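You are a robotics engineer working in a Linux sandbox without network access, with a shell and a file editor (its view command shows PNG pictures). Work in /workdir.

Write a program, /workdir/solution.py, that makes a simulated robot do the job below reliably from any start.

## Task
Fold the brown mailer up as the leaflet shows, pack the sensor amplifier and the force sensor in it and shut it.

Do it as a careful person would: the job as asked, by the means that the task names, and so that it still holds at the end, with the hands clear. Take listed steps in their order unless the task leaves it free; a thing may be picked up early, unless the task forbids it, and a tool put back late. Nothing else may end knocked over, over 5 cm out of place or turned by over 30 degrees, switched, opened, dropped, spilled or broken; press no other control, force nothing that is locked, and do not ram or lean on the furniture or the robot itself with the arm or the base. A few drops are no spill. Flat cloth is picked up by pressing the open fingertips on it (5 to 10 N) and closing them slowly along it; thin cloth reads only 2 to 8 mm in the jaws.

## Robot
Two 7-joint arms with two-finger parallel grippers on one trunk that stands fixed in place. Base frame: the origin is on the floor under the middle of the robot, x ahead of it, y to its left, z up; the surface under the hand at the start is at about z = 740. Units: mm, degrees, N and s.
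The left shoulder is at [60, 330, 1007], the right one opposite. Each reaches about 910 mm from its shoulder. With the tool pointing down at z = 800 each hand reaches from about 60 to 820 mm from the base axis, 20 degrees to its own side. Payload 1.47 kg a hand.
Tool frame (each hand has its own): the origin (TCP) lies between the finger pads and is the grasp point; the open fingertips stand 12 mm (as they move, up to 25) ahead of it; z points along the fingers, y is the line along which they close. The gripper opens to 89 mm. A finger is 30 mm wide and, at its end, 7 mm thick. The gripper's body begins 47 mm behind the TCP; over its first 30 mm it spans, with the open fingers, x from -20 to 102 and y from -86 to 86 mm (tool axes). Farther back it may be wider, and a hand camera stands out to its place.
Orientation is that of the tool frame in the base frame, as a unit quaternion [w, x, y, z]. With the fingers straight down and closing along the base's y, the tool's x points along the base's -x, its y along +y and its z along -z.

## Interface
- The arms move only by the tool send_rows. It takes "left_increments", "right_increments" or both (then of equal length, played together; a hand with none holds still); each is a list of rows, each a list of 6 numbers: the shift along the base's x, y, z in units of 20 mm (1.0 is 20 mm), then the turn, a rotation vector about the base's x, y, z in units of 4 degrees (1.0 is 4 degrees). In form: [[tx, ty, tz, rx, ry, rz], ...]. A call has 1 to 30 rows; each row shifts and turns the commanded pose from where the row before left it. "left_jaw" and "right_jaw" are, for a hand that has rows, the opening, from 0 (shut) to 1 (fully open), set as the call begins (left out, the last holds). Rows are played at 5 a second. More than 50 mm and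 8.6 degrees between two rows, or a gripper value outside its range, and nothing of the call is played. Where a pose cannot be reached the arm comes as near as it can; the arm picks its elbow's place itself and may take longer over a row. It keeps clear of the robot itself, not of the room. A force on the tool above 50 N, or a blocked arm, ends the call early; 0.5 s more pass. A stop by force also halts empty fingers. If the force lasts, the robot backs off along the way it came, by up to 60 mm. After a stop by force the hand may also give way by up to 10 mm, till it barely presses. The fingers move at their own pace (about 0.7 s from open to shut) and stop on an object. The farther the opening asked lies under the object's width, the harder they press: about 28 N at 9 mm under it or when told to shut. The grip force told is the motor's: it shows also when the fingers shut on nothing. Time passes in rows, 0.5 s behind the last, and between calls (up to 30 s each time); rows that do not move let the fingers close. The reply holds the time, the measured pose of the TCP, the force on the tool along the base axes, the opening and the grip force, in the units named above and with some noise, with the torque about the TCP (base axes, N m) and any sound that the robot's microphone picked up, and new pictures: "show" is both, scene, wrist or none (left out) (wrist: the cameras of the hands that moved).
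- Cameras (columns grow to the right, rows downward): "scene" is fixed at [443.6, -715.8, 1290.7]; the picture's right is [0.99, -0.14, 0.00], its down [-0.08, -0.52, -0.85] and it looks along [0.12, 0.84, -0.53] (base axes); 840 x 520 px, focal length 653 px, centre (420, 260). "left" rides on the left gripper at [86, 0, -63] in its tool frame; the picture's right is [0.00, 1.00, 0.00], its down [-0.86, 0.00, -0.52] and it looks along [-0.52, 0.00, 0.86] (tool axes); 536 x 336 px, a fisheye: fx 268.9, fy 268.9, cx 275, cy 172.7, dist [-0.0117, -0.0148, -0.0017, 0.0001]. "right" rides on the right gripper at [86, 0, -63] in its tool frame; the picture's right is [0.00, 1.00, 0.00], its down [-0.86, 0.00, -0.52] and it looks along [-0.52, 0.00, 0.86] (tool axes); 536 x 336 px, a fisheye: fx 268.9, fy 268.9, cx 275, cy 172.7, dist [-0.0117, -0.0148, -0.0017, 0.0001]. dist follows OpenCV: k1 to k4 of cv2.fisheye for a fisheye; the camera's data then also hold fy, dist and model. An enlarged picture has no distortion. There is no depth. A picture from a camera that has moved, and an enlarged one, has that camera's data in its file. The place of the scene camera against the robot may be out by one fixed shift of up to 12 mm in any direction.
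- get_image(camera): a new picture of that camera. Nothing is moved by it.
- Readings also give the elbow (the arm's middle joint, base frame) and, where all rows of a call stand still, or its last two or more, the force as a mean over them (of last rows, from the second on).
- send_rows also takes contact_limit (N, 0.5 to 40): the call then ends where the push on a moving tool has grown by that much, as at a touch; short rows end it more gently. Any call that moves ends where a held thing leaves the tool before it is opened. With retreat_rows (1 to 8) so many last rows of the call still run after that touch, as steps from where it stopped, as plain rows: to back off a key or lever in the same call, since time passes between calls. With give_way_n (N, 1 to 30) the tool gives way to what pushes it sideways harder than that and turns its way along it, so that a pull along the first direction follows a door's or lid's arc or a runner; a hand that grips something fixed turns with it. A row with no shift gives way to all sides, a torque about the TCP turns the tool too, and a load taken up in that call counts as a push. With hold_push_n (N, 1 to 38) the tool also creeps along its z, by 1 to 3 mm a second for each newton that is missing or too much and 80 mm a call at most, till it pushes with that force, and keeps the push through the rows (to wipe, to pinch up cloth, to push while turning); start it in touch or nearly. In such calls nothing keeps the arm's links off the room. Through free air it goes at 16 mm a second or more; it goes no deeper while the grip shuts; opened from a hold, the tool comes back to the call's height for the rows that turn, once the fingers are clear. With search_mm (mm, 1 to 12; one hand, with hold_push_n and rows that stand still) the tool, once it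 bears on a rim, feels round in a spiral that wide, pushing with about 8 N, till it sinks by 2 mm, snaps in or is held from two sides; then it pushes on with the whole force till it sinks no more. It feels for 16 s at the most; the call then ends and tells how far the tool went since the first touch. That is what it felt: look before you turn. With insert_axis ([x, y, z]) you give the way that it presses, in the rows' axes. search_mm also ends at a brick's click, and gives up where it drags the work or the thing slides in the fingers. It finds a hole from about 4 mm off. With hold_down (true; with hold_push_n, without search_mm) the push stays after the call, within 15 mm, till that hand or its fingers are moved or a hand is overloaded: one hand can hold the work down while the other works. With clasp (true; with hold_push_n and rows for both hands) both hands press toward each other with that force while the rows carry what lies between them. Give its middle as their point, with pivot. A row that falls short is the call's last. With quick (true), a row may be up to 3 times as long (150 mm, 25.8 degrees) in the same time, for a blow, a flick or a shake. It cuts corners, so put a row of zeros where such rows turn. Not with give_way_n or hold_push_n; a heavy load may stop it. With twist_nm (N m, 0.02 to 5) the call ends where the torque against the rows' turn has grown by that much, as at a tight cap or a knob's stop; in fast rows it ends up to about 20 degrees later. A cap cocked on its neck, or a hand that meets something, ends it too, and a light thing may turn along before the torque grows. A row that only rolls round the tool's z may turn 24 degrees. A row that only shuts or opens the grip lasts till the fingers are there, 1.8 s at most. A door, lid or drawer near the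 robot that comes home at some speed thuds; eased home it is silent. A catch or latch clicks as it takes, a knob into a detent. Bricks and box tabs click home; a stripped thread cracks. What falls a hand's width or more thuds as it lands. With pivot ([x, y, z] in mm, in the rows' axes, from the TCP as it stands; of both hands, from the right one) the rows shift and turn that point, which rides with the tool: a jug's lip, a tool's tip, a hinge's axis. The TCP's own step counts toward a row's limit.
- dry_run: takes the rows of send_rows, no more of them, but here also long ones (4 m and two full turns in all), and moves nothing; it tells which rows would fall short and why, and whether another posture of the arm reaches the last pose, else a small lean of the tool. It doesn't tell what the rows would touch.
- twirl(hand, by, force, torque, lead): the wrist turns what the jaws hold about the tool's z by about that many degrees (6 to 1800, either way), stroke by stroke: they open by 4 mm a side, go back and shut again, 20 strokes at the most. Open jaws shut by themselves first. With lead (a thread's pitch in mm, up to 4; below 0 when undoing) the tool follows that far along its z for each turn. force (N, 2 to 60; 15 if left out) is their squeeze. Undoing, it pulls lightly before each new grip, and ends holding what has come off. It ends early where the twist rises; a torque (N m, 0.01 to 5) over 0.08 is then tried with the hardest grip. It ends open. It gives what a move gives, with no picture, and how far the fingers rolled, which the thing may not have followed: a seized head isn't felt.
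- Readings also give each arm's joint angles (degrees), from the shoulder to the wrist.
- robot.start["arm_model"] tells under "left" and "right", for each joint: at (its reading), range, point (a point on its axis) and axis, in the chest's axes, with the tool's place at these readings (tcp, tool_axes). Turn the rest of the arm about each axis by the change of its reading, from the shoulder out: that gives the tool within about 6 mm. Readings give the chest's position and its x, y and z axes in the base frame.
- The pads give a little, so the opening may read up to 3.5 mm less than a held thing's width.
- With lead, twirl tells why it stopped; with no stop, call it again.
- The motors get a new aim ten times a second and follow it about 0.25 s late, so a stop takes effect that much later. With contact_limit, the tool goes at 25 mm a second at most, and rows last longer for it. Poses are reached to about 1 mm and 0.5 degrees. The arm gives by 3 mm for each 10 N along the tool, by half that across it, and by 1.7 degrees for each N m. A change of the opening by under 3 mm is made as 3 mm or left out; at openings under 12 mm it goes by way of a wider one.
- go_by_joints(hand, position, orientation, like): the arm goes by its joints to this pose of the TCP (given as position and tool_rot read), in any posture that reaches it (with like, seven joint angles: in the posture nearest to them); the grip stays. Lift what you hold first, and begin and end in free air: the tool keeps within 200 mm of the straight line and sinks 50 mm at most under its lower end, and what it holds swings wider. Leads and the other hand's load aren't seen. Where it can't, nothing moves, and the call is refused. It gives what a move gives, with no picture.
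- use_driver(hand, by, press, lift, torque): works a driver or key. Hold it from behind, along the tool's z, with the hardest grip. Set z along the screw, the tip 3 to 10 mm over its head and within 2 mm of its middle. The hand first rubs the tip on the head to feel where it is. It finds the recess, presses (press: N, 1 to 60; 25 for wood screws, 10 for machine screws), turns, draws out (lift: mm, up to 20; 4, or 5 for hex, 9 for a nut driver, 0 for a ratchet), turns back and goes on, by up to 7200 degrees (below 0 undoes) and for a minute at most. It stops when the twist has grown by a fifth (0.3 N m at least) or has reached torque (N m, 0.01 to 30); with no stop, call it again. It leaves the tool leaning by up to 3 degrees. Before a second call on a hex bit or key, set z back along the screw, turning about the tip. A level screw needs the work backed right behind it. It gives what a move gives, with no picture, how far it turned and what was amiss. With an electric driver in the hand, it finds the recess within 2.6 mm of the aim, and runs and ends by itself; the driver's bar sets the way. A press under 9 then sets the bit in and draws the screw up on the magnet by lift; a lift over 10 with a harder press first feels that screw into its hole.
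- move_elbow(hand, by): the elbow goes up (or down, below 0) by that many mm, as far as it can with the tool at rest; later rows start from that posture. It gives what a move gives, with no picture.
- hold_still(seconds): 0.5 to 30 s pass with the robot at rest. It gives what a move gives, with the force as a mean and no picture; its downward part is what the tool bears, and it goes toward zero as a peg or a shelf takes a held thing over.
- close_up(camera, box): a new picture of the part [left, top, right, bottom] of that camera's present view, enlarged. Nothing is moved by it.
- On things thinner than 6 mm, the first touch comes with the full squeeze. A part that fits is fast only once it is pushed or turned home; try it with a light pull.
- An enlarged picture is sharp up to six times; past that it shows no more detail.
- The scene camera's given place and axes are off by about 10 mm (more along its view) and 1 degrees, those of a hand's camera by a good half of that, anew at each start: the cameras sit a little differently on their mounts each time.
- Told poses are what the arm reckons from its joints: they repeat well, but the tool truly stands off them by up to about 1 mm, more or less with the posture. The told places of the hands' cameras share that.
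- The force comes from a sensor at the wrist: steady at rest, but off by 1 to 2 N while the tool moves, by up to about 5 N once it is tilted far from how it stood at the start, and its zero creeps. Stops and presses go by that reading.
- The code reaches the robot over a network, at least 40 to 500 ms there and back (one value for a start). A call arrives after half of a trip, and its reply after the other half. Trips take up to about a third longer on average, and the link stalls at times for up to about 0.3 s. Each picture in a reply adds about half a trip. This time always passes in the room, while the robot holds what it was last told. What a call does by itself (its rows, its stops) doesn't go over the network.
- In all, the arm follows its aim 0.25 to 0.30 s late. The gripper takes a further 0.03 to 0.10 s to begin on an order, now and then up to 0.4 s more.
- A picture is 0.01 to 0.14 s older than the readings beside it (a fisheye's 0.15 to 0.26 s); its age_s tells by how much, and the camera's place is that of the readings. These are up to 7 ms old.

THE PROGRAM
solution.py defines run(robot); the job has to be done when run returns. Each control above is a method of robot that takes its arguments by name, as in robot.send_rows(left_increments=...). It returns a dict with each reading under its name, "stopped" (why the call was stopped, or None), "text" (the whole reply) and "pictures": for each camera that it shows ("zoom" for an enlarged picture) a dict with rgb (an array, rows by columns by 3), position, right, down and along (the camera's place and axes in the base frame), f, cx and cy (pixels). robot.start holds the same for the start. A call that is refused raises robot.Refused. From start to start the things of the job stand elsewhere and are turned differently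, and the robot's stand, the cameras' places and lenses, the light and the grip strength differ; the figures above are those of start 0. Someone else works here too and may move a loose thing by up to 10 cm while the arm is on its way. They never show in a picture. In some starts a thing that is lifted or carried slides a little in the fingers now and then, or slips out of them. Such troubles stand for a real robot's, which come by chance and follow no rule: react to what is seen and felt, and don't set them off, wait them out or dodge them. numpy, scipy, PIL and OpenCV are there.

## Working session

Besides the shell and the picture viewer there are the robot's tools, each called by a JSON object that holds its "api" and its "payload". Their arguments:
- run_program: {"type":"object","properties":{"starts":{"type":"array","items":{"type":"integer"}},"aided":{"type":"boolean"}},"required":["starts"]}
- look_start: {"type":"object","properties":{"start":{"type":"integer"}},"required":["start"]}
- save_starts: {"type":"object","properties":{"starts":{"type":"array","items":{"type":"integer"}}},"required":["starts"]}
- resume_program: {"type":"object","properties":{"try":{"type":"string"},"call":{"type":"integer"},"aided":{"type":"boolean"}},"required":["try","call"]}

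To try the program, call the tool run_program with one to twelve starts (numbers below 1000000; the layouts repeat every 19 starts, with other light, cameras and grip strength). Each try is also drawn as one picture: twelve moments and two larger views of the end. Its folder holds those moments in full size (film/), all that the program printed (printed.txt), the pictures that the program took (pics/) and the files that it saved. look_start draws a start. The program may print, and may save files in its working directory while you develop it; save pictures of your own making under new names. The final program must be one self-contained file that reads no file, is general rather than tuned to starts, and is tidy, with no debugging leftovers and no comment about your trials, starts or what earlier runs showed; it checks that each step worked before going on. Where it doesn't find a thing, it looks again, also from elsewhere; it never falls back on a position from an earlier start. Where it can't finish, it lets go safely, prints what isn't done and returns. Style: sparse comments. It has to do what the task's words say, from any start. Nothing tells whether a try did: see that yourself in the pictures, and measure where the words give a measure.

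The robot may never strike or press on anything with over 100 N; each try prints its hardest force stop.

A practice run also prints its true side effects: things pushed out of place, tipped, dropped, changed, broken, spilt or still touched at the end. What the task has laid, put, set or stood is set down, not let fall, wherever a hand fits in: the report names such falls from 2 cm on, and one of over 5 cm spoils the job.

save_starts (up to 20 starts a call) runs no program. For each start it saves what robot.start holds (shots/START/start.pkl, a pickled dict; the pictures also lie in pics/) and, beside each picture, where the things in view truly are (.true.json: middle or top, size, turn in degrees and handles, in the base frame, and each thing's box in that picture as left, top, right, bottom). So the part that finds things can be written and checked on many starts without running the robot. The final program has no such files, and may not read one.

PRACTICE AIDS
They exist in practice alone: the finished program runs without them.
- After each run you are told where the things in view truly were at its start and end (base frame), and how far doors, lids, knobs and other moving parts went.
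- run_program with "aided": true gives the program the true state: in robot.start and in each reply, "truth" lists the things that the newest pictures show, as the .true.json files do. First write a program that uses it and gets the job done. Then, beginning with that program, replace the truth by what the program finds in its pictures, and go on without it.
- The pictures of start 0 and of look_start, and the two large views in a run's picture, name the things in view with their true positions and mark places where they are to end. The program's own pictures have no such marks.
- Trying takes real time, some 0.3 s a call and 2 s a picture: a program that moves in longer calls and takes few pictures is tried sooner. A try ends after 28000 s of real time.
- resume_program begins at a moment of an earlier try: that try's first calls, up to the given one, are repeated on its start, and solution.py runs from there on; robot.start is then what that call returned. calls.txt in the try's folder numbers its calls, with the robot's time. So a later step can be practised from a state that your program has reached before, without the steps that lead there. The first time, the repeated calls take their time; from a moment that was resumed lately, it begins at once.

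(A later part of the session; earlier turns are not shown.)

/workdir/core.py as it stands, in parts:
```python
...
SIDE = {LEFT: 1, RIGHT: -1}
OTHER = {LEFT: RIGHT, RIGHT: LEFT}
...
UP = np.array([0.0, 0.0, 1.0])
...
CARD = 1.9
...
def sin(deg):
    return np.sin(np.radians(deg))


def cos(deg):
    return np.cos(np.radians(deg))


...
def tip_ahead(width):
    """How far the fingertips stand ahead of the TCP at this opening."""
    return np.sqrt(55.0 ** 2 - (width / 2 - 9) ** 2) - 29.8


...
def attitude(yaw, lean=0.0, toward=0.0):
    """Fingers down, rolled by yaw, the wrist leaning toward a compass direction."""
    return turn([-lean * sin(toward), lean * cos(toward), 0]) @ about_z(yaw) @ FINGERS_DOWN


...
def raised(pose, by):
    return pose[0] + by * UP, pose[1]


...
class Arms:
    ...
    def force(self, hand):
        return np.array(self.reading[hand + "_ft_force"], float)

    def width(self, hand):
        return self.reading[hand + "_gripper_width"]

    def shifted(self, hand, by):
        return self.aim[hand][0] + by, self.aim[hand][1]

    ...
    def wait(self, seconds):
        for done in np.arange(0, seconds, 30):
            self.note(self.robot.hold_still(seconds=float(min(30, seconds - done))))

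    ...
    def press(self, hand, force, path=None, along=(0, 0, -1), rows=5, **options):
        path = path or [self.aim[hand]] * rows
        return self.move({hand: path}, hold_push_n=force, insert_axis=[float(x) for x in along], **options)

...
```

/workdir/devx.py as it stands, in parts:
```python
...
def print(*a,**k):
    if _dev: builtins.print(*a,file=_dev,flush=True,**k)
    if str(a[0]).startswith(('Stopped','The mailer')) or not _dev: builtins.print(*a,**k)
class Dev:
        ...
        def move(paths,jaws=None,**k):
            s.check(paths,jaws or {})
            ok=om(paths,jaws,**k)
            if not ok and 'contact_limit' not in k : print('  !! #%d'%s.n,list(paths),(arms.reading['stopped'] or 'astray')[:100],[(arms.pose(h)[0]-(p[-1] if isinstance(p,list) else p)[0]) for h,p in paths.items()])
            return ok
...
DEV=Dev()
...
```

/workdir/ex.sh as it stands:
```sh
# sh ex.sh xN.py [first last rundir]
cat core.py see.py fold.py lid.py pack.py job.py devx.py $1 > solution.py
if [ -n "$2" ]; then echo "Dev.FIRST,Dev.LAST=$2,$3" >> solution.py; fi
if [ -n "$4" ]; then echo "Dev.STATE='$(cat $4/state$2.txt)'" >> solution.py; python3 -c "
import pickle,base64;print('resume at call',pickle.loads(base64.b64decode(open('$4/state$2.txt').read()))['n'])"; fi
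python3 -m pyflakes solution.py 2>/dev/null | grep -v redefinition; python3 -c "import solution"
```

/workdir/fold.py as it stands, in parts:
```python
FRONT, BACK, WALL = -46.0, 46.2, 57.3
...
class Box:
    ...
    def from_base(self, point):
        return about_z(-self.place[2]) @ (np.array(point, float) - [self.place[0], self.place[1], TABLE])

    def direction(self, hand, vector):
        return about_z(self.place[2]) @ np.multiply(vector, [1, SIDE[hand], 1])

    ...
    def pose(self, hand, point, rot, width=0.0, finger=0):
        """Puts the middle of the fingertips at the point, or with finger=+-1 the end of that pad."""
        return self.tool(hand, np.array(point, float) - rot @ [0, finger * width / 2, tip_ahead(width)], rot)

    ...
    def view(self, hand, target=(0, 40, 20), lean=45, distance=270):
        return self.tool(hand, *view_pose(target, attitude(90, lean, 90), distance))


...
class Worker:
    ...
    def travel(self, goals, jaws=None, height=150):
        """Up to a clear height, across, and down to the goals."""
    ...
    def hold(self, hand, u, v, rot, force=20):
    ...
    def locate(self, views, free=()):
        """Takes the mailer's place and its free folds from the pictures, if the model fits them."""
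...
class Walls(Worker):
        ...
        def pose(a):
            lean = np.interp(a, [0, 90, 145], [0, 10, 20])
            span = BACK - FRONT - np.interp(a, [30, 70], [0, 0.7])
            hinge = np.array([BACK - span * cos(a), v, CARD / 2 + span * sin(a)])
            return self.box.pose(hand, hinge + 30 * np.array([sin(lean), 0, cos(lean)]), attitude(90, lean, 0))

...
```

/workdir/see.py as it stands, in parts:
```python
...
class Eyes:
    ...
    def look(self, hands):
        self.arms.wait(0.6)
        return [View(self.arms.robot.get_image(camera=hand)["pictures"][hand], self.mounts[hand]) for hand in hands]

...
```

```bash
cd /workdir; ls runs | tail -15; cat runs/056_start42/dev.txt | head -120; cat xa.py
```

```text
055_start33
055_start34
055_start35
055_start36
055_start37
056_start30
056_start31
056_start33
056_start34
056_start35
056_start36
056_start37
056_start38
056_start42
056_start44
== 0 lay_out #0 t0 gap 999 slack 999
    sensor [554.3 240.5 156. ] [-1.7 -0.5  0. ]
    force  [ 545.  -282.5    0. ] [ 1.  -1.5  0. ]
#18 [489.2 -85.8 -39.3] err [-0.4 -0.3  0.4] q0.94 
  #25 row 2 (right hand): the held thing left the tool
    sensor [554.3 240.5 156. ] [-1.7 -0.5  0. ]
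    force  [ 572. -227.    0.] [ 1. -1.  0.]
#45 [470.8 -49.2 -25.4] err [-0.2 -0.3  0.4] q0.93 
  #51 row 5 (right hand): the held thing left the tool
  #53 row 2 (right hand): the held thing left the tool
    sensor [554.6 241.  156.4] [-1.4 -0.   0.4]
    force  [ 614.  -207.5    0. ] [ 0.  -0.5  0. ]
#73 [475.4 -58.5 -12.2] err [-0.3 -0.2  0.1] q0.95 
    park force sensor [ 614.  -207.5    0. ] [ 640. -245.    0.]
    force  [ 620.8 -203.9    0. ] [6.8 3.1 0. ]
    held [  6.    3.6 -12.7] (array([-6.8, -2.1]), 0)
    held [4.4 2.  0. ] (array([-7.,  0.]), 0)
  #89 row 7 (right hand): the force on the tool changed by as much as was asked; the commanded pose now l
   set R [ 203.4 -146.4 7.1] F[-0.4 0. -0.3] w49.9
    sensor [554.  240.9 155.2] [-2.  -0.1 -0.8]
    force  [ 633.5 -243.5    0. ] [-1.5  1.5  0. ]
#110 [476.4 -60.1 -12.3] err [-0.3 -0.1  0.4] q1.00 
  #116 row 5 (right hand): the held thing left the tool
    sensor [554.8 240.9 156. ] [-1.2 -0.1  0. ]
    force  [ 635.  -243.5    0. ] [0.  1.5 0. ]
#137 [469.3 -53.8  -0.4] err [-0.   0.2  0.3] q1.00 
    park sensor amplifier [554.8 240.9 156. ] [440. 320.   0.]
    sensor [556.1 239.7 155.6] [ 0.1 -1.3 -0.4]
    held [ -0.7  -1.2 180.5] (array([-1.1,  0.3]), 0)
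    held [-0.8  0.4  0. ] (array([ 0., -1.]), 0)
  #153 row 8 (left hand): the force on the tool changed by as much as was asked; the commanded pose now li
   set L [-29.1 373.3 8.6] F[-0.5 -0. 0.5] w41.9
    sensor [439.2 320.5   0. ] [-1.8  1.5  0. ]
    force  [ 633.5 -243.5    0. ] [-1.5  1.5  0. ]
#174 [469.3 -53.7  -0.4] err [-0.   0.3  0.3] q0.99 
== 1 raise_walls #177 t322 gap 91 slack 98
#184 [470.1 -53.7  -0.4] err [-1.   1.4  0.4] q0.83 
   up L [ 27.3 -26.4 9.1] F[-2.6 1.9 28.3] w0.0 R [-78.6 -40.7 23.9] F[ 0.1 0.1 -0.2] w40.3
   up L [ 27.4 -26.5 9.1] F[-2.4 1.6 28.1] w0.0 R [-76.8 -40.4 23.9] F[ 0.2 0.1 -0.3] w40.3
   up L [ 27.6 -26.6 9.1] F[-2.4 1.9 28.6] w0.0 R [-74. -40.2 24. ] F[-0. 0.1 -0.4] w40.3
   up L [ 27.7 -26.7 9.1] F[-2.1 1.4 27.9] w0.0 R [-76.7 -39.7 24. ] F[ 0.2 0.1 -0.3] w40.3
   up L [ 27.8 -26.8 9.1] F[-1.8 1. 28. ] w0.0 R [-75.9 -39.8 23.9] F[-0.2 0.2 -0.3] w40.3
   up L [ 27.7 -26.7 9.2] F[-1.3 1.3 28. ] w0.0 R [-78.6 -40.1 23.3] F[-0. 0.1 -0.1] w40.3
   up L [ 27.8 -26.8 9.2] F[-1.3 1.1 27.6] w0.0 R [-74.5 -40.5 24.6] F[-0.2 0.2 -0.2] w40.3
   up L [ 27.8 -26.9 9.2] F[-1.2 1.2 27.8] w0.0 R [-76.7 -39.4 23.6] F[ 0. -0.1 -0.1] w40.3
    sensor [439.2 318.2   0. ] [-1.8 -0.8  0. ]
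    force  [ 633.5 -243.5    0. ] [-1.5  1.5  0. ]
#254 [468.9 -53.   -0.3] err [-0.1 -0.   0. ] q0.99 
#264 [469.5 -53.4  -0.4] err [-1.4  1.2  0.5] q0.84 
   up L [ 27. -26. 9.4] F[-2.8 2.2 27.3] w0.0 R [-76.4 -40. 24.4] F[ 0.2 -0.2 -0.3] w39.7
   up L [ 27.2 -26.1 9.4] F[-2.1 2.2 27.1] w0.0 R [-76.8 -40.1 23.4] F[ 0.1 -0.2 -0.1] w39.7
   up L [ 27.3 -26.2 9.4] F[-1.8 1.7 27. ] w0.0 R [-75.7 -40.1 24.2] F[ 0. -0.2 -0.2] w39.7
   up L [ 27.4 -26.3 9.4] F[-1.8 1.8 26.7] w0.0 R [-76.4 -40. 23.7] F[-0.1 -0.1 0. ] w39.7
   up L [ 27.4 -26.4 9.3] F[-1. 1.9 26.8] w0.0 R [-77.6 -40.5 23.9] F[ 0. -0.2 -0.2] w39.7
   up L [ 27.5 -26.4 9.3] F[-1. 1.4 26.6] w0.0 R [-79.8 -39.8 23.4] F[-0.1 -0.2 0. ] w39.7
   up L [ 27.6 -26.5 9.3] F[-1.5 2.4 28.6] w0.0 R [-76.1 -39.9 24.5] F[ 0. 0. -0.1] w39.7
   up L [ 27.7 -26.6 9.3] F[-1.4 2.2 28.2] w0.0 R [-76.1 -40.3 23.7] F[ 0.2 -0.2 -0.1] w39.7
    sensor [439.2 318.2   0. ] [-1.8 -0.8  0. ]
    force  [ 635.  -243.5    0. ] [0.  1.5 0. ]
#333 [468.4 -52.7  -0.3] err [-0.3  0.   0.4] q0.99 
#343 [468.5 -52.3  -0.3] err [-1.6  1.5  0.5] q0.84 
   up L [ 27.4 -27.1 9.1] F[-3.2 2.3 27.2] w0.0 R [-77.5 -39.9 23.6] F[ 0.1 -0.1 -0.2] w40.0
   up L [ 27.6 -27.3 9.1] F[-2.4 1.6 26.8] w0.0 R [-75.8 -39.9 24.4] F[ 0.2 -0.1 0.1] w40.0
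   up L [ 27.7 -27.3 9.3] F[-2.4 1.4 26.8] w0.0 R [-75.5 -39.7 24. ] F[-0.1 -0. -0.2] w40.0
   up L [ 27.9 -27.4 9.3] F[-2.2 1.2 26.5] w0.0 R [-76.3 -40.8 23.3] F[ 0.1 -0.1 0. ] w40.0
   up L [ 28. -27.5 9.3] F[-2.6 1.8 28.2] w0.0 R [-74.9 -39.7 23.4] F[ 0. -0.3 0.2] w40.0
   up L [ 28.1 -27.6 9.3] F[-2.5 1.7 28.1] w0.0 R [-76.8 -40.1 23.3] F[-0.1 -0. 0.1] w40.0
   up L [ 28.3 -27.7 9.3] F[-1.8 1.3 27.9] w0.0 R [-74.2 -40.6 24.9] F[0.1 0. 0. ] w40.0
   up L [ 28.5 -27.8 9.4] F[-1.7 1.2 27.6] w0.0 R [-76.4 -39.8 23.6] F[-0.2 -0.1 0. ] w40.0
    sensor [439.2 318.2   0. ] [-1.8 -0.8  0. ]
    force  [ 635.  -243.5    0. ] [0.  1.5 0. ]
#413 [468.1 -52.1  -0.2] err [-0.2 -0.1 -0.1] q0.99 
Stopped because the front wall would not come up. Not done: raising the front and back wall; folding the ears in; rolling the side walls over; packing the amplifier and the force sensor; folding the lid's wings and tuck; shutting the lid.
def angs(tag,hand,names,cams=None):
    s=DEV;s.fresh={};want=['brown mailer '+n for n in names]
    for c in cams or (OTHER[hand],'scene',hand):
        s.get_image(camera=c)
        if all(w in s.fresh for w in want): break
    p,R=s.a.pose(hand);w=s.a.width(hand);q=s.box.from_base(p+tip_ahead(w)*R[:,2])
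    m=s.fresh.get('brown mailer')
    print('  ',tag,[s.fresh[w]['now'] if w in s.fresh else None for w in want],q,'F',about_z(-s.box.place[2])@s.a.force(hand),'w',w,'g',s.a.reading[hand+'_grasp_force'],m and (m['centre'],m['tilt']))
def run(robot,run=run):
    try: run(robot)
    except SystemExit: pass
```

```bash
cd /workdir; for r in runs/056_* runs/055_* runs/049_*; do echo $r; grep -h " up " $r/dev.txt | head -5 | cut -c1-120; done 2>/dev/null | head -130; sed -n 184,200p runs/056_start42/calls.txt | cut -c1-260
```

```text
runs/056_start30
   up L [ 26.9 -25.5 9. ] F[-2.7 2.2 27.2] w0.0 R [-76.9 -40.4 22.9] F[-4.3 0.5 0. ] w41.2
   up L [ 27.1 -25.6 9.2] F[-1.6 1.8 27.1] w0.0 R [-29.6 -40.4 43.3] F[-0.9 0.3 -0.6] w40.0
runs/056_start31
   up L [ 27.8 -25.6 8.6] F[-2.5 2.2 26.9] w0.0 R [-75.9 -40.9 23.3] F[-4.4 0.7 -0.4] w41.1
   up L [ 28.1 -26.1 8.5] F[-1.9 1.5 26.5] w0.0 R [-28.7 -39.9 44.3] F[-1.4 -0.1 -0.7] w40.5
runs/056_start33
   up L [ 27.1 -25.4 8.8] F[-2.2 1.4 26.3] w0.0 R [-76.3 -40.6 23.1] F[-5.3 -0.4 0.1] w41.3
   up L [ 28.1 -25.8 8.8] F[-2.3 1.4 27.6] w0.0 R [-29.6 -40.1 43.4] F[-1.3 -0.5 0.5] w39.2
runs/056_start34
   up L [ 26.9 -25.8 9.4] F[-3. 3.6 28.3] w0.0 R [-74.4 -40. 24.1] F[-0.1 -0.3 -0.5] w39.6
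   up L [ 27.5 -26.3 9.4] F[-1.7 2.6 27.6] w0.0 R [-77.8 -40.2 22.5] F[-4.7 0.4 -0.9] w40.5
   up L [ 27.8 -26.3 9.4] F[-1.3 2.2 27.4] w0.0 R [-29.7 -39.9 43.8] F[-1.1 -0.9 -0.7] w39.6
runs/056_start35
   up L [ 26.9 -26. 9. ] F[-2.9 1.3 26.5] w0.0 R [-77.5 -40.7 21.6] F[-4.4 0.6 0. ] w41.0
   up L [ 27.3 -26.1 9. ] F[-2.3 1.2 27.6] w0.0 R [-29.5 -40.2 44. ] F[-1.1 -0.7 -0.5] w40.6
runs/056_start36
   up L [ 26.5 -25.5 8.8] F[-2.8 2.2 26.1] w0.0 R [-77.2 -40.4 22.6] F[-4.3 -0.3 -0.8] w40.8
   up L [ 26.6 -25.5 8.7] F[-2.7 3. 27.8] w0.0 R [-29.5 -40.2 43.6] F[-1.7 0. -0.1] w40.5
runs/056_start37
   up L [ 27.3 -26. 8.8] F[-2.6 3.8 27.6] w0.0 R [-77.7 -40.5 23.1] F[-5.1 -1.6 -0.4] w41.2
   up L [ 27.4 -26.3 8.9] F[-1.8 1.8 26.8] w0.0 R [-30.3 -40.7 43.7] F[-1.2 -1.4 -1. ] w40.3
runs/056_start38
   up L [ 26.1 -25.6 8.7] F[-3.7 2.5 27.7] w0.0 R [-75.7 -40.2 24.1] F[-0. -0.2 0. ] w40.2
   up L [ 26.4 -25.8 8.7] F[-3.4 2.2 27.2] w0.0 R [-73.9 -40.4 24.4] F[-0. -0.1 0.1] w40.2
   up L [ 26.7 -26. 8.6] F[-2.6 1.6 26.9] w0.0 R [-76.7 -40.2 23.6] F[-3. 0.4 -0.5] w40.6
   up L [ 26.9 -26.1 8.6] F[-2.2 1.2 26.7] w0.0 R [-29.7 -39.5 44.6] F[-1.4 -0.8 0.2] w40.2
runs/056_start42
   up L [ 27.3 -26.4 9.1] F[-2.6 1.9 28.3] w0.0 R [-78.6 -40.7 23.9] F[ 0.1 0.1 -0.2] w40.3
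   up L [ 27.4 -26.5 9.1] F[-2.4 1.6 28.1] w0.0 R [-76.8 -40.4 23.9] F[ 0.2 0.1 -0.3] w40.3
   up L [ 27.6 -26.6 9.1] F[-2.4 1.9 28.6] w0.0 R [-74. -40.2 24. ] F[-0. 0.1 -0.4] w40.3
   up L [ 27.7 -26.7 9.1] F[-2.1 1.4 27.9] w0.0 R [-76.7 -39.7 24. ] F[ 0.2 0.1 -0.3] w40.3
   up L [ 27.8 -26.8 9.1] F[-1.8 1. 28. ] w0.0 R [-75.9 -39.8 23.9] F[-0.2 0.2 -0.3] w40.3
runs/056_start44
   up L [ 27.4 -25.6 8.8] F[-3.3 3.4 27.8] w0.0 R [-74.1 -40.7 24.4] F[-0.1 0.3 0.4] w40.4
   up L [ 27.5 -25.9 8.7] F[-1.7 1.6 26.8] w0.0 R [-76.9 -40.2 22.5] F[-4.6 0.1 0. ] w41.2
   up L [ 28.3 -25.6 8.7] F[-1. 1. 26.5] w0.0 R [-29.9 -40.2 43.6] F[-1.2 -0.6 0.4] w40.0
runs/055_start20
   up L [ 26.8 -25. 8.8] F[-2.6 2.6 27.2] w0.0 R [-78.2 -40.7 23. ] F[-4.9 -0.3 0. ] w41.2
   up L [ 27.2 -25.3 8.8] F[-2. 2.3 26.9] w0.0 R [-30.7 -40.3 43.9] F[-1.1 -0. -0.1] w40.3
runs/055_start28
   up L [ 27.3 -26.2 8.8] F[-2.3 1.9 27.6] w0.0 R [-77.6 -40.3 22.6] F[-5. 0.9 0.6] w40.2
   up L [ 27.8 -26.4 8.8] F[-1.7 1.5 26.9] w0.0 R [-30. -39.7 44. ] F[-1. 0.1 0.2] w39.5
runs/055_start3
   up L [ 27.7 -25.2 8.4] F[-2.7 2.9 27.7] w0.0 R [-78.1 -40.5 23. ] F[-4.1 -0.6 -0.4] w40.8
   up L [ 28. -25.5 8.4] F[-0.8 2.1 26.7] w0.0 R [-30.6 -40.2 44.3] F[-1.2 -0.8 0.7] w40.5
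runs/055_start30
   up L [ 27.2 -25.3 9.2] F[-2. 2.4 26.9] w0.0 R [-77. -41.1 23. ] F[-5.4 0.6 0.3] w40.8
   up L [ 27.5 -25.6 9.1] F[-1.5 2.2 26.6] w0.0 R [-29.2 -39.6 43.9] F[-0.9 0.7 -0.3] w39.6
runs/055_start31
   up L [ 27.1 -25.7 8.6] F[-3.3 3. 27.4] w0.0 R [-73.4 -39.8 24.5] F[-0.2 0.3 -0.2] w40.5
   up L [ 27.7 -26. 8.4] F[-2.3 2. 26.7] w0.0 R [-75.3 -40.7 23.1] F[-4.7 0.2 -0.3] w41.1
   up L [ 28. -26.2 8.4] F[-1.8 1.5 26.4] w0.0 R [-27.8 -40.4 43.4] F[-1.4 -0.5 -0.2] w40.0
runs/055_start32
   up L [ 27.5 -25.3 9.2] F[-1.4 2.3 26.5] w0.0 R [-77.3 -40. 22.8] F[-4.7 0.1 0.1] w40.9
   up L [ 27.6 -25.9 9. ] F[-1.3 2.3 27.9] w0.0 R [-30.2 -40. 44.3] F[-1.2 -0.4 0.8] w40.0
runs/055_start33
   up L [ 26.3 -26. 8.9] F[-3.1 2.2 27.3] w0.0 R [-73.7 -39.7 24.5] F[-0.3 -0.2 0. ] w40.5
   up L [ 27.2 -26.4 8.7] F[-1.8 1.5 26.8] w0.0 R [-76.1 -40.6 22.4] F[-0.1 -0. 0.1] w38.3
   up L [ 27.5 -26.5 8.7] F[-1. 1. 26.4] w0.0 R [-77.1 -40.3 22.9] F[-5. 0.2 0.1] w39.2
   up L [ 27.7 -26.5 8.8] F[-1.1 1.1 28. ] w0.0 R [-30.6 -40.2 44. ] F[-1.2 -0.9 0.1] w38.9
runs/055_start34
   up L [ 26.8 -26.5 9.4] F[-1.6 2.4 26.4] w0.0 R [-78.7 -40.6 22.4] F[-5.4 -0.3 -0.4] w40.5
   up L [ 27.4 -26.4 9.4] F[-1.3 2. 27.4] w0.0 R [-30.9 -40.5 43.7] F[-1.5 -0.1 -0.7] w39.6
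runs/055_start35
   up L [ 27.6 -26.1 8.7] F[-2.9 1.6 26.6] w0.0 R [-77.2 -40.9 23. ] F[-4.3 0.2 -0.2] w40.6
   up L [ 28.4 -26.3 8.9] F[-3. 0.9 28.4] w0.0 R [-29.5 -40. 44.4] F[-0.8 0.5 -0.2] w40.2
runs/055_start36
   up L [ 26.3 -25.5 8.4] F[-3.1 2.5 26.2] w0.0 R [-76.9 -40.4 23.4] F[-3.9 0.2 -0.9] w40.5
   up L [ 26.6 -25.6 8.4] F[-3. 3.4 28. ] w0.0 R [-29.7 -40.7 43.9] F[-1.7 -0.6 -0.5] w40.0
runs/055_start37
   up L [ 27.7 -26. 8.7] F[-3.3 3.9 27.1] w0.0 R [-77.5 -40. 23.1] F[-4.9 -0.8 -0.6] w40.7
   up L [ 28.3 -26.1 8.8] F[-2.5 3.1 26.7] w0.0 R [-30.2 -40. 43.6] F[-1.2 -1.5 -0.7] w39.9
runs/049_start0
   up L [ 26.8 -25.6 9.2] F[-1.9 1.5 26.5] w0.0 R [-74.3 -40.3 23.8] F[ 0.3 -0.1 -0.6] w40.4
   up L [ 27.1 -25.7 9.2] F[-1.4 1.6 27.3] w0.0 R [-77. -40.4 22.7] F[-5.4 -0.3 -0.8] w41.2
   up L [ 27.2 -26.1 9.1] F[-1. 1.1 27.5] w0.0 R [-30. -40.6 43.3] F[-1.2 0.4 -0.7] w40.0
runs/049_start1
   up L [ 27.3 -25.9 8.4] F[-2.4 1.8 27.6] w0.0 R [-76.4 -40. 22.7] F[-4.7 0.4 -0.1] w40.7
   up L [ 27.7 -25.9 8.5] F[-1.7 1.5 27.4] w0.0 R [-29.5 -39.7 44.3] F[-1. -0.3 -0.6] w40.5
  #145 the left forearm leant on something, up to 32 N | row 15 (left hand): the arm was blocked
  #150 the left forearm leant on something, up to 9 N
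  #151 the left forearm leant on something, up to 6 N
runs/049_start10
   up L [ 28.9 -27.2 9.3] F[-0.7 2.6 27. ] w0.0 R [-78.2 -41.1 21.9] F[-5.4 -0.2 -0.2] w41.2
   up L [ 29.6 -27.4 9.2] F[-1. 1.6 28.3] w0.0 R [-29.5 -39.6 43.7] F[-1. 0.7 -0.3] w40.3
runs/049_start2
   up L [ 26.5 -25.2 8.9] F[-2.5 2.1 27.1] w0.0 R [-77.1 -40.7 22.8] F[-5.4 1. -0.3] w41.3
   up L [ 27.4 -25.5 9. ] F[-2. 1.8 27. ] w0.0 R [-30.6 -40.1 43.8] F[-1.6 -0.1 -1. ] w40.6
runs/049_start3
   up L [ 27.5 -26.1 8.2] F[-2.1 2.4 26.1] w0.0 R [-77.3 -40.6 23.1] F[-4.5 -0.1 -0.2] w41.1
   up L [ 28.3 -26.1 8.2] F[-1.6 1.7 27.5] w0.0 R [-31.4 -39.6 43.4] F[-1.1 0.2 0.6] w40.0
runs/049_start4
   up L [ 27.3 -26. 8.7] F[-2.8 3.3 28. ] w0.0 R [-76.7 -40.6 22.8] F[-4.3 -0.1 0.6] w40.9
   up L [ 27.8 -26.3 8.8] F[-0.9 2. 26.9] w0.0 R [-29.6 -40.4 44.4] F[-0.5 -0.1 0.5] w40.0
runs/049_start5
   up L [ 27.2 -25.5 8.9] F[-1.5 2.8 26.9] w0.0 R [-76.6 -40.7 22.8] F[-5.8 -0.5 0.2] w41.3
   up L [ 27.5 -25.6 8.9] F[-1.1 2.4 26.7] w0.0 R [-29.7 -39.8 44.1] F[-1.1 -0.7 0.2] w39.9
runs/049_start6
   up L [ 26.9 -25. 8.9] F[-0.9 1.2 26.3] w0.0 R [-77.5 -40.2 22.8] F[-5.3 -0.4 -0.2] w40.8
   up L [ 27.2 -25.2 8.9] F[-0.9 2. 28.2] w0.0 R [-31.8 -40.4 42.5] F[-1.5 -1.1 -0.2] w40.1
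runs/049_start7
   up L [ 27. -25.3 9.1] F[-0.6 1.4 27.4] w0.0 R [-78.1 -40.5 22.9] F[-4.5 -0.2 -0.5] w40.5
   up L [ 27.4 -25.5 9.1] F[ 0.3 0.7 27. ] w0.0 R [-31.1 -40.1 44.1] F[-1.2 -0.6 0. ] w39.6
runs/049_start8
   up L [ 27.6 -25.7 8.7] F[-3.1 2.7 26.9] w0.0 R [-76.5 -40.3 23.3] F[-4.6 -0.4 -0.7] w41.1
   up L [ 28. -26. 8.6] F[-2. 2.2 26.5] w0.0 R [-30.1 -40.1 43.6] F[-1.4 -1. -0.8] w38.8
184 334.5 s get_image
185 337.6 s send_rows
186 339.0 s send_rows
187 341.7 s send_rows
188 342.9 s send_rows
189 345.2 s hold_still
190 346.4 s send_rows
191 347.8 s send_rows
192 349.2 s send_rows
193 351.9 s send_rows
194 353.1 s send_rows
195 355.4 s hold_still
196 356.4 s send_rows
197 357.9 s send_rows
198 359.3 s send_rows
199 362.0 s send_rows
200 363.4 s send_rows
```

```bash
cd /workdir; cat > x6.py <<'EOF'
def pad(self,hand):
    p,R=self.arms.pose(hand);w=self.arms.width(hand)
    return self.box.from_base(p+R@[0,SIDE[hand]*w/2,tip_ahead(w)])
def trial(self,hand,height,push=4,lean=3,over=0.07,angles=(6,12),v=40,width=40,gap=4,rows=9,**k):
    arms, inward = self.arms, self.box.direction(hand, [1, 0, 0])
    start = self.box.pose(hand, (FRONT - WALL - gap, v, height), attitude(90, lean, 180), width, 1)
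    self.travel({hand: raised(start, 6)}, {hand: width}, 20)
    arms.move({hand: start}, step=3)
    f0=arms.force(hand)
    arms.press(hand, push, along=inward, rows=rows)
    p1,f1=pad(self,hand),arms.force(hand)
    arc = [(WALL * (1 - cos(angle)) + min(1.3, over * angle), WALL * sin(angle)) for angle in angles]
    arms.move({hand: [arms.shifted(hand, along * inward + up * UP) for along, up in arc]})
    arms.wait(0.5)
    print('h',height,'push',push,'lean',lean,'over',over,angles,'v',v,'w',width,'| fz0 %.1f'%f0[2],p1,f1,'->',arms.force(hand),'CAUGHT' if arms.force(hand)[0]<-0.9 else '')
    arms.move({hand: arms.shifted(hand, self.box.direction(hand, [-12, 0, 0]))})
def raise_front(self, hand):
    arms, box, other = self.arms, self.box, OTHER[hand]
    self.travel({other: box.view(other, (-20, 90, 0)), hand: box.view(hand, (-50, 40, 0))})
    self.hold(other, 25, -25, attitude(180, 35, 30), 28)
    self.locate(self.eyes.look([hand]))
    start = self.box.pose(hand, (FRONT - WALL - 6, 40, 4), attitude(90, 3, 180), 40, 1)
    self.travel({hand: raised(start, 6)}, {hand: 40}, 20)
    for z in (2,1,0.5,0,-0.5,-1,-1.5,-2):
        arms.move({hand: raised(start, z-4)}); arms.wait(0.5)
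        print(z,pad(self,hand),arms.force(hand))
    arms.move({hand: raised(start, 6)})
    for h in (0.5,0,-0.5,-1,1):
        trial(self,hand,h)
    for h in (0.5,-0.3):
        trial(self,hand,h,push=7)
        trial(self,hand,h,lean=8)
        trial(self,hand,h,lean=0)
        trial(self,hand,h,angles=(12,))
        trial(self,hand,h,over=0.15)
    raise SystemExit
Walls.raise_front=raise_front
EOF
cat xa.py >> x6.py; sh ex.sh x6.py 1 1 runs/056_start42
```

```text
resume at call 177
```

{"api": "resume_program", "payload": {"try": "056_start42", "call": 177, "aided": true}}

```text
start 42: the program ran to its end; ended at 493 s after 116 calls; force stops 0; side effects: mailer is still touched; picture: runs/057_start42/film.png
truly, at the start (base frame, mm): brown mailer middle [490.0, -86.0, 741.0], turned -130.0 degrees; sensor amplifier middle [556.0, 241.0, 748.0], turned 156.0 degrees; brown mailer inside top [493.0, -88.0, 742.0], turned -130.0 degrees; force sensor middle [544.0, -281.0, 751.0], turned 60.0 degrees; brown mailer right lid wing middle [545.0, -253.0, 741.0], turned to -0.0 degrees (shut 90.0, open 0.0); brown mailer right back ear middle [483.0, -208.0, 741.0], turned to 0.0 degrees (shut 90.0, open 0.0); brown mailer right inner wall middle [380.0, -218.0, 741.0], turned to -0.0 degrees (shut 90.0, open 0.0); brown mailer right wall top middle [400.0, -195.0, 741.0], turned to -0.0 degrees (shut 90.0, open 0.0); brown mailer right outer wall middle [420.0, -170.0, 741.0], turned to -0.0 degrees (shut 90.0, open 0.0); brown mailer lid middle [604.0, -181.0, 741.0], turned to -0.0 degrees (shut 90.0, open 0.0); brown mailer back wall middle [548.0, -134.0, 741.0], turned to 0.0 degrees (shut 90.0, open 0.0); brown mailer tuck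 flap middle [659.0, -226.0, 741.0], turned to 0.0 degrees (shut 90.0, open 0.0); brown mailer right front ear middle [371.0, -115.0, 741.0], turned to 0.0 degrees (shut 90.0, open 0.0); brown mailer left front ear middle [496.0, 37.0, 741.0], turned to -0.0 degrees (shut 90.0, open 0.0); brown mailer front wall middle [432.0, -38.0, 741.0], turned to 0.0 degrees (shut 90.0, open 0.0); brown mailer left lid wing middle [665.0, -109.0, 741.0], turned to 0.0 degrees (shut 90.0, open 0.0)
truly, at the end (base frame, mm): brown mailer middle [473.0, -56.0, 741.0], turned -90.0 degrees; sensor amplifier middle [441.0, 319.0, 748.0], turned -180.0 degrees; brown mailer inside top [477.0, -56.0, 742.0], turned -90.0 degrees; force sensor middle [635.0, -245.0, 749.0], turned 75.0 degrees; brown mailer back wall middle [548.0, -57.0, 741.0], turned to 0.1 degrees (shut 90.0, open 0.0); brown mailer front wall middle [398.0, -56.0, 741.0], turned to -0.0 degrees (shut 90.0, open 0.0); brown mailer right front ear middle [399.0, -154.0, 741.0], turned to 0.0 degrees (shut 90.0, open 0.0); brown mailer right back ear middle [546.0, -155.0, 741.0], turned to 0.1 degrees (shut 90.0, open 0.0); brown mailer right outer wall middle [472.0, -166.0, 741.0], turned to 0.1 degrees (shut 90.0, open 0.0); brown mailer lid middle [622.0, -57.0, 741.0], turned to -0.1 degrees (shut 90.0, open 0.0); brown mailer left back ear middle [546.0, 42.0, 741.0], turned to 0.1 degrees (shut 90.0, open 0.0); brown mailer right wall top middle [472.0, -198.0, 741.0], turned to -0.0 degrees (shut 90.0, open 0.0); brown mailer left outer wall middle [473.0, 54.0, 741.0], turned to 0.0 degrees (shut 90.0, open 0.0); brown mailer right lid wing middle [622.0, -151.0, 741.0], turned to 0.2 degrees (shut 90.0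, open 0.0); brown mailer left front ear middle [400.0, 42.0, 741.0], turned to 0.0 degrees (shut 90.0, open 0.0); brown mailer left lid wing middle [622.0, 37.0, 741.0], turned to 0.4 degrees (shut 90.0, open 0.0)
truly, parts that move: brown mailer right lid wing turns from 90 (shut) to 0 (open) degrees: -0 at the start, -0.1 to 0.3 on the way, 0.2 at the end; brown mailer right back ear turns from 90 (shut) to 0 (open) degrees: 0 at the start, 0 to 0.1 on the way, 0.1 at the end; brown mailer right inner wall turns from 90 (shut) to 0 (open) degrees: -0 at the start, -0 to -0 on the way, 0 at the end; brown mailer right wall top turns from 90 (shut) to 0 (open) degrees: -0 at the start, -0 to -0 on the way, -0 at the end; brown mailer right outer wall turns from 90 (shut) to 0 (open) degrees: -0 at the start, -0 to 0.1 on the way, 0.1 at the end; brown mailer lid turns from 90 (shut) to 0 (open) degrees: -0 at the start, -0.1 to 0.1 on the way, -0.1 at the end; brown mailer back wall turns from 90 (shut) to 0 (open) degrees: 0 at the start, -0.2 to 0.1 on the way, 0.1 at the end; brown mailer tuck flap turns from 90 (shut) to 0 (open) degrees: 0 at the start, 0 to 0.2 on the way, 0.2 at the end
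```

```bash
cd /workdir; cat runs/057_start42/dev.txt
```

```text
== 1 raise_walls #177 t322 gap 999 slack 999
#184 [469.9 -53.6  -0.4] err [-1.   1.2  0.4] q0.84 
2 [-109.2  -40.1    2.4] [ 0.2  0.  -0.1]
1 [-109.2  -39.9    2.1] [0.9 0.1 1.6]
0.5 [-109.6  -39.8    2. ] [ 0.2 -0.7  3.8]
0 [-109.6  -39.8    2. ] [0.4 0.7 3.7]
-0.5 [-109.6  -39.8    2. ] [-0.4  0.   6.1]
-1 [-109.6  -39.8    2. ] [-0.2  0.1  6.2]
-1.5 [-109.7  -39.5    1.7] [-1.2 -0.7  8.7]
-2 [-109.7  -39.5    1.7] [-1.2 -0.7  8.6]
h 0.5 push 4 lean 3 over 0.07 (6, 12) v 40 w 40 | fz0 2.4 [-101.8  -39.4    2. ] [-2.5  0.1  2.9] -> [-0.1  0.1 -0.2] 
h 0 push 4 lean 3 over 0.07 (6, 12) v 40 w 40 | fz0 4.7 [-103.8  -39.3    1.9] [-2.6 -0.3  4.9] -> [ 0.1 -0.1 -0.1] 
h -0.5 push 4 lean 3 over 0.07 (6, 12) v 40 w 40 | fz0 5.1 [-105.   -39.7    1.9] [-3.  -0.5  5. ] -> [ 0.   0.1 -0.1] 
h -1 push 4 lean 3 over 0.07 (6, 12) v 40 w 40 | fz0 6.1 [-107.2  -40.2    1.8] [-4.4 -1.7  7.7] -> [-0.1 -0.2 -0.2] 
h 1 push 4 lean 3 over 0.07 (6, 12) v 40 w 40 | fz0 1.6 [-101.7  -40.5    2.1] [-1.9  0.5  2.6] -> [ 0.   0.1 -0.1] 
  #236 row 2 (right hand): the held thing left the tool
h 0.5 push 7 lean 3 over 0.07 (6, 12) v 40 w 40 | fz0 2.6 [-101.6  -39.1    2.1] [-5.9 -0.6  6.3] -> [-0.1 -0.1  0.1] 
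h 0.5 push 4 lean 8 over 0.07 (6, 12) v 40 w 40 | fz0 3.9 [-105.9  -39.3    2.2] [-3.3 -0.8  5.4] -> [ 0.   0.1 -0.1] 
h 0.5 push 4 lean 0 over 0.07 (6, 12) v 40 w 40 | fz0 5.8 [-102.  -40.    2.] [-3.8 -0.4  3.2] -> [-0.1  0.  -0.2] 
h 0.5 push 4 lean 3 over 0.07 (12,) v 40 w 40 | fz0 3.9 [-104.   -39.3    2. ] [-2.6 -0.5  4.9] -> [ 0.1  0.  -0.2] 
h 0.5 push 4 lean 3 over 0.15 (6, 12) v 40 w 40 | fz0 2.3 [-100.9  -39.8    2. ] [-1.5  0.1  2.5] -> [ 0.2  0.1 -0.1] 
h -0.3 push 7 lean 3 over 0.07 (6, 12) v 40 w 40 | fz0 6.0 [-100.7  -38.9    2.1] [-5.6  1.1  5.9] -> [-5.6  1.3 -0.2] CAUGHT
h -0.3 push 4 lean 8 over 0.07 (6, 12) v 40 w 40 | fz0 5.6 [-106.1  -40.3    2.4] [-4.  -1.7  8.1] -> [0.1 0.  0. ] 
h -0.3 push 4 lean 0 over 0.07 (6, 12) v 40 w 40 | fz0 6.2 [-101.5  -39.6    2.2] [-3.5 -0.8  5. ] -> [-2.7  0.6 -0.7] CAUGHT
h -0.3 push 4 lean 3 over 0.07 (12,) v 40 w 40 | fz0 6.2 [-107.1  -40.     2. ] [-4.2 -1.3  8.1] -> [ 0.1  0.  -0.2] 
h -0.3 push 4 lean 3 over 0.15 (6, 12) v 40 w 40 | fz0 4.4 [-104.3  -39.5    2. ] [-3.1 -0.7  5.5] -> [-0.1  0.1 -0.1] 
```

```bash
cd /workdir
python3 - <<'EOF'
s=open('x6.py').read()
a=s.index("    start = self.box.pose(hand, (FRONT - WALL - 6, 40, 4)");b=s.index("    raise SystemExit")
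s=s[:a]+'''    zs=[]
    for u,z in ((-15,CARD),(FRONT-WALL-5,0)):
        start = self.box.pose(hand, (u, 40, z-1), attitude(90, 3, 180), 40, 1)
        self.travel({hand: raised(start, 8)}, {hand: 40}, 20)
        arms.move({hand: start}, step=3)
        print('touch',pad(self,hand),arms.force(hand),'edge',DEV.job.table.front_edge)
        zs.append(pad(self,hand)[2]-z)
    for d in (-0.8,-0.4,0,0.4,0.8):
        for push in (4,6,4):
            trial(self,hand,round(zs[1]+d,1),push=push)
'''+s[b:]
open('x6.py','w').write(s)
EOF
sh ex.sh x6.py 0 1
```

```text
(no output)
```

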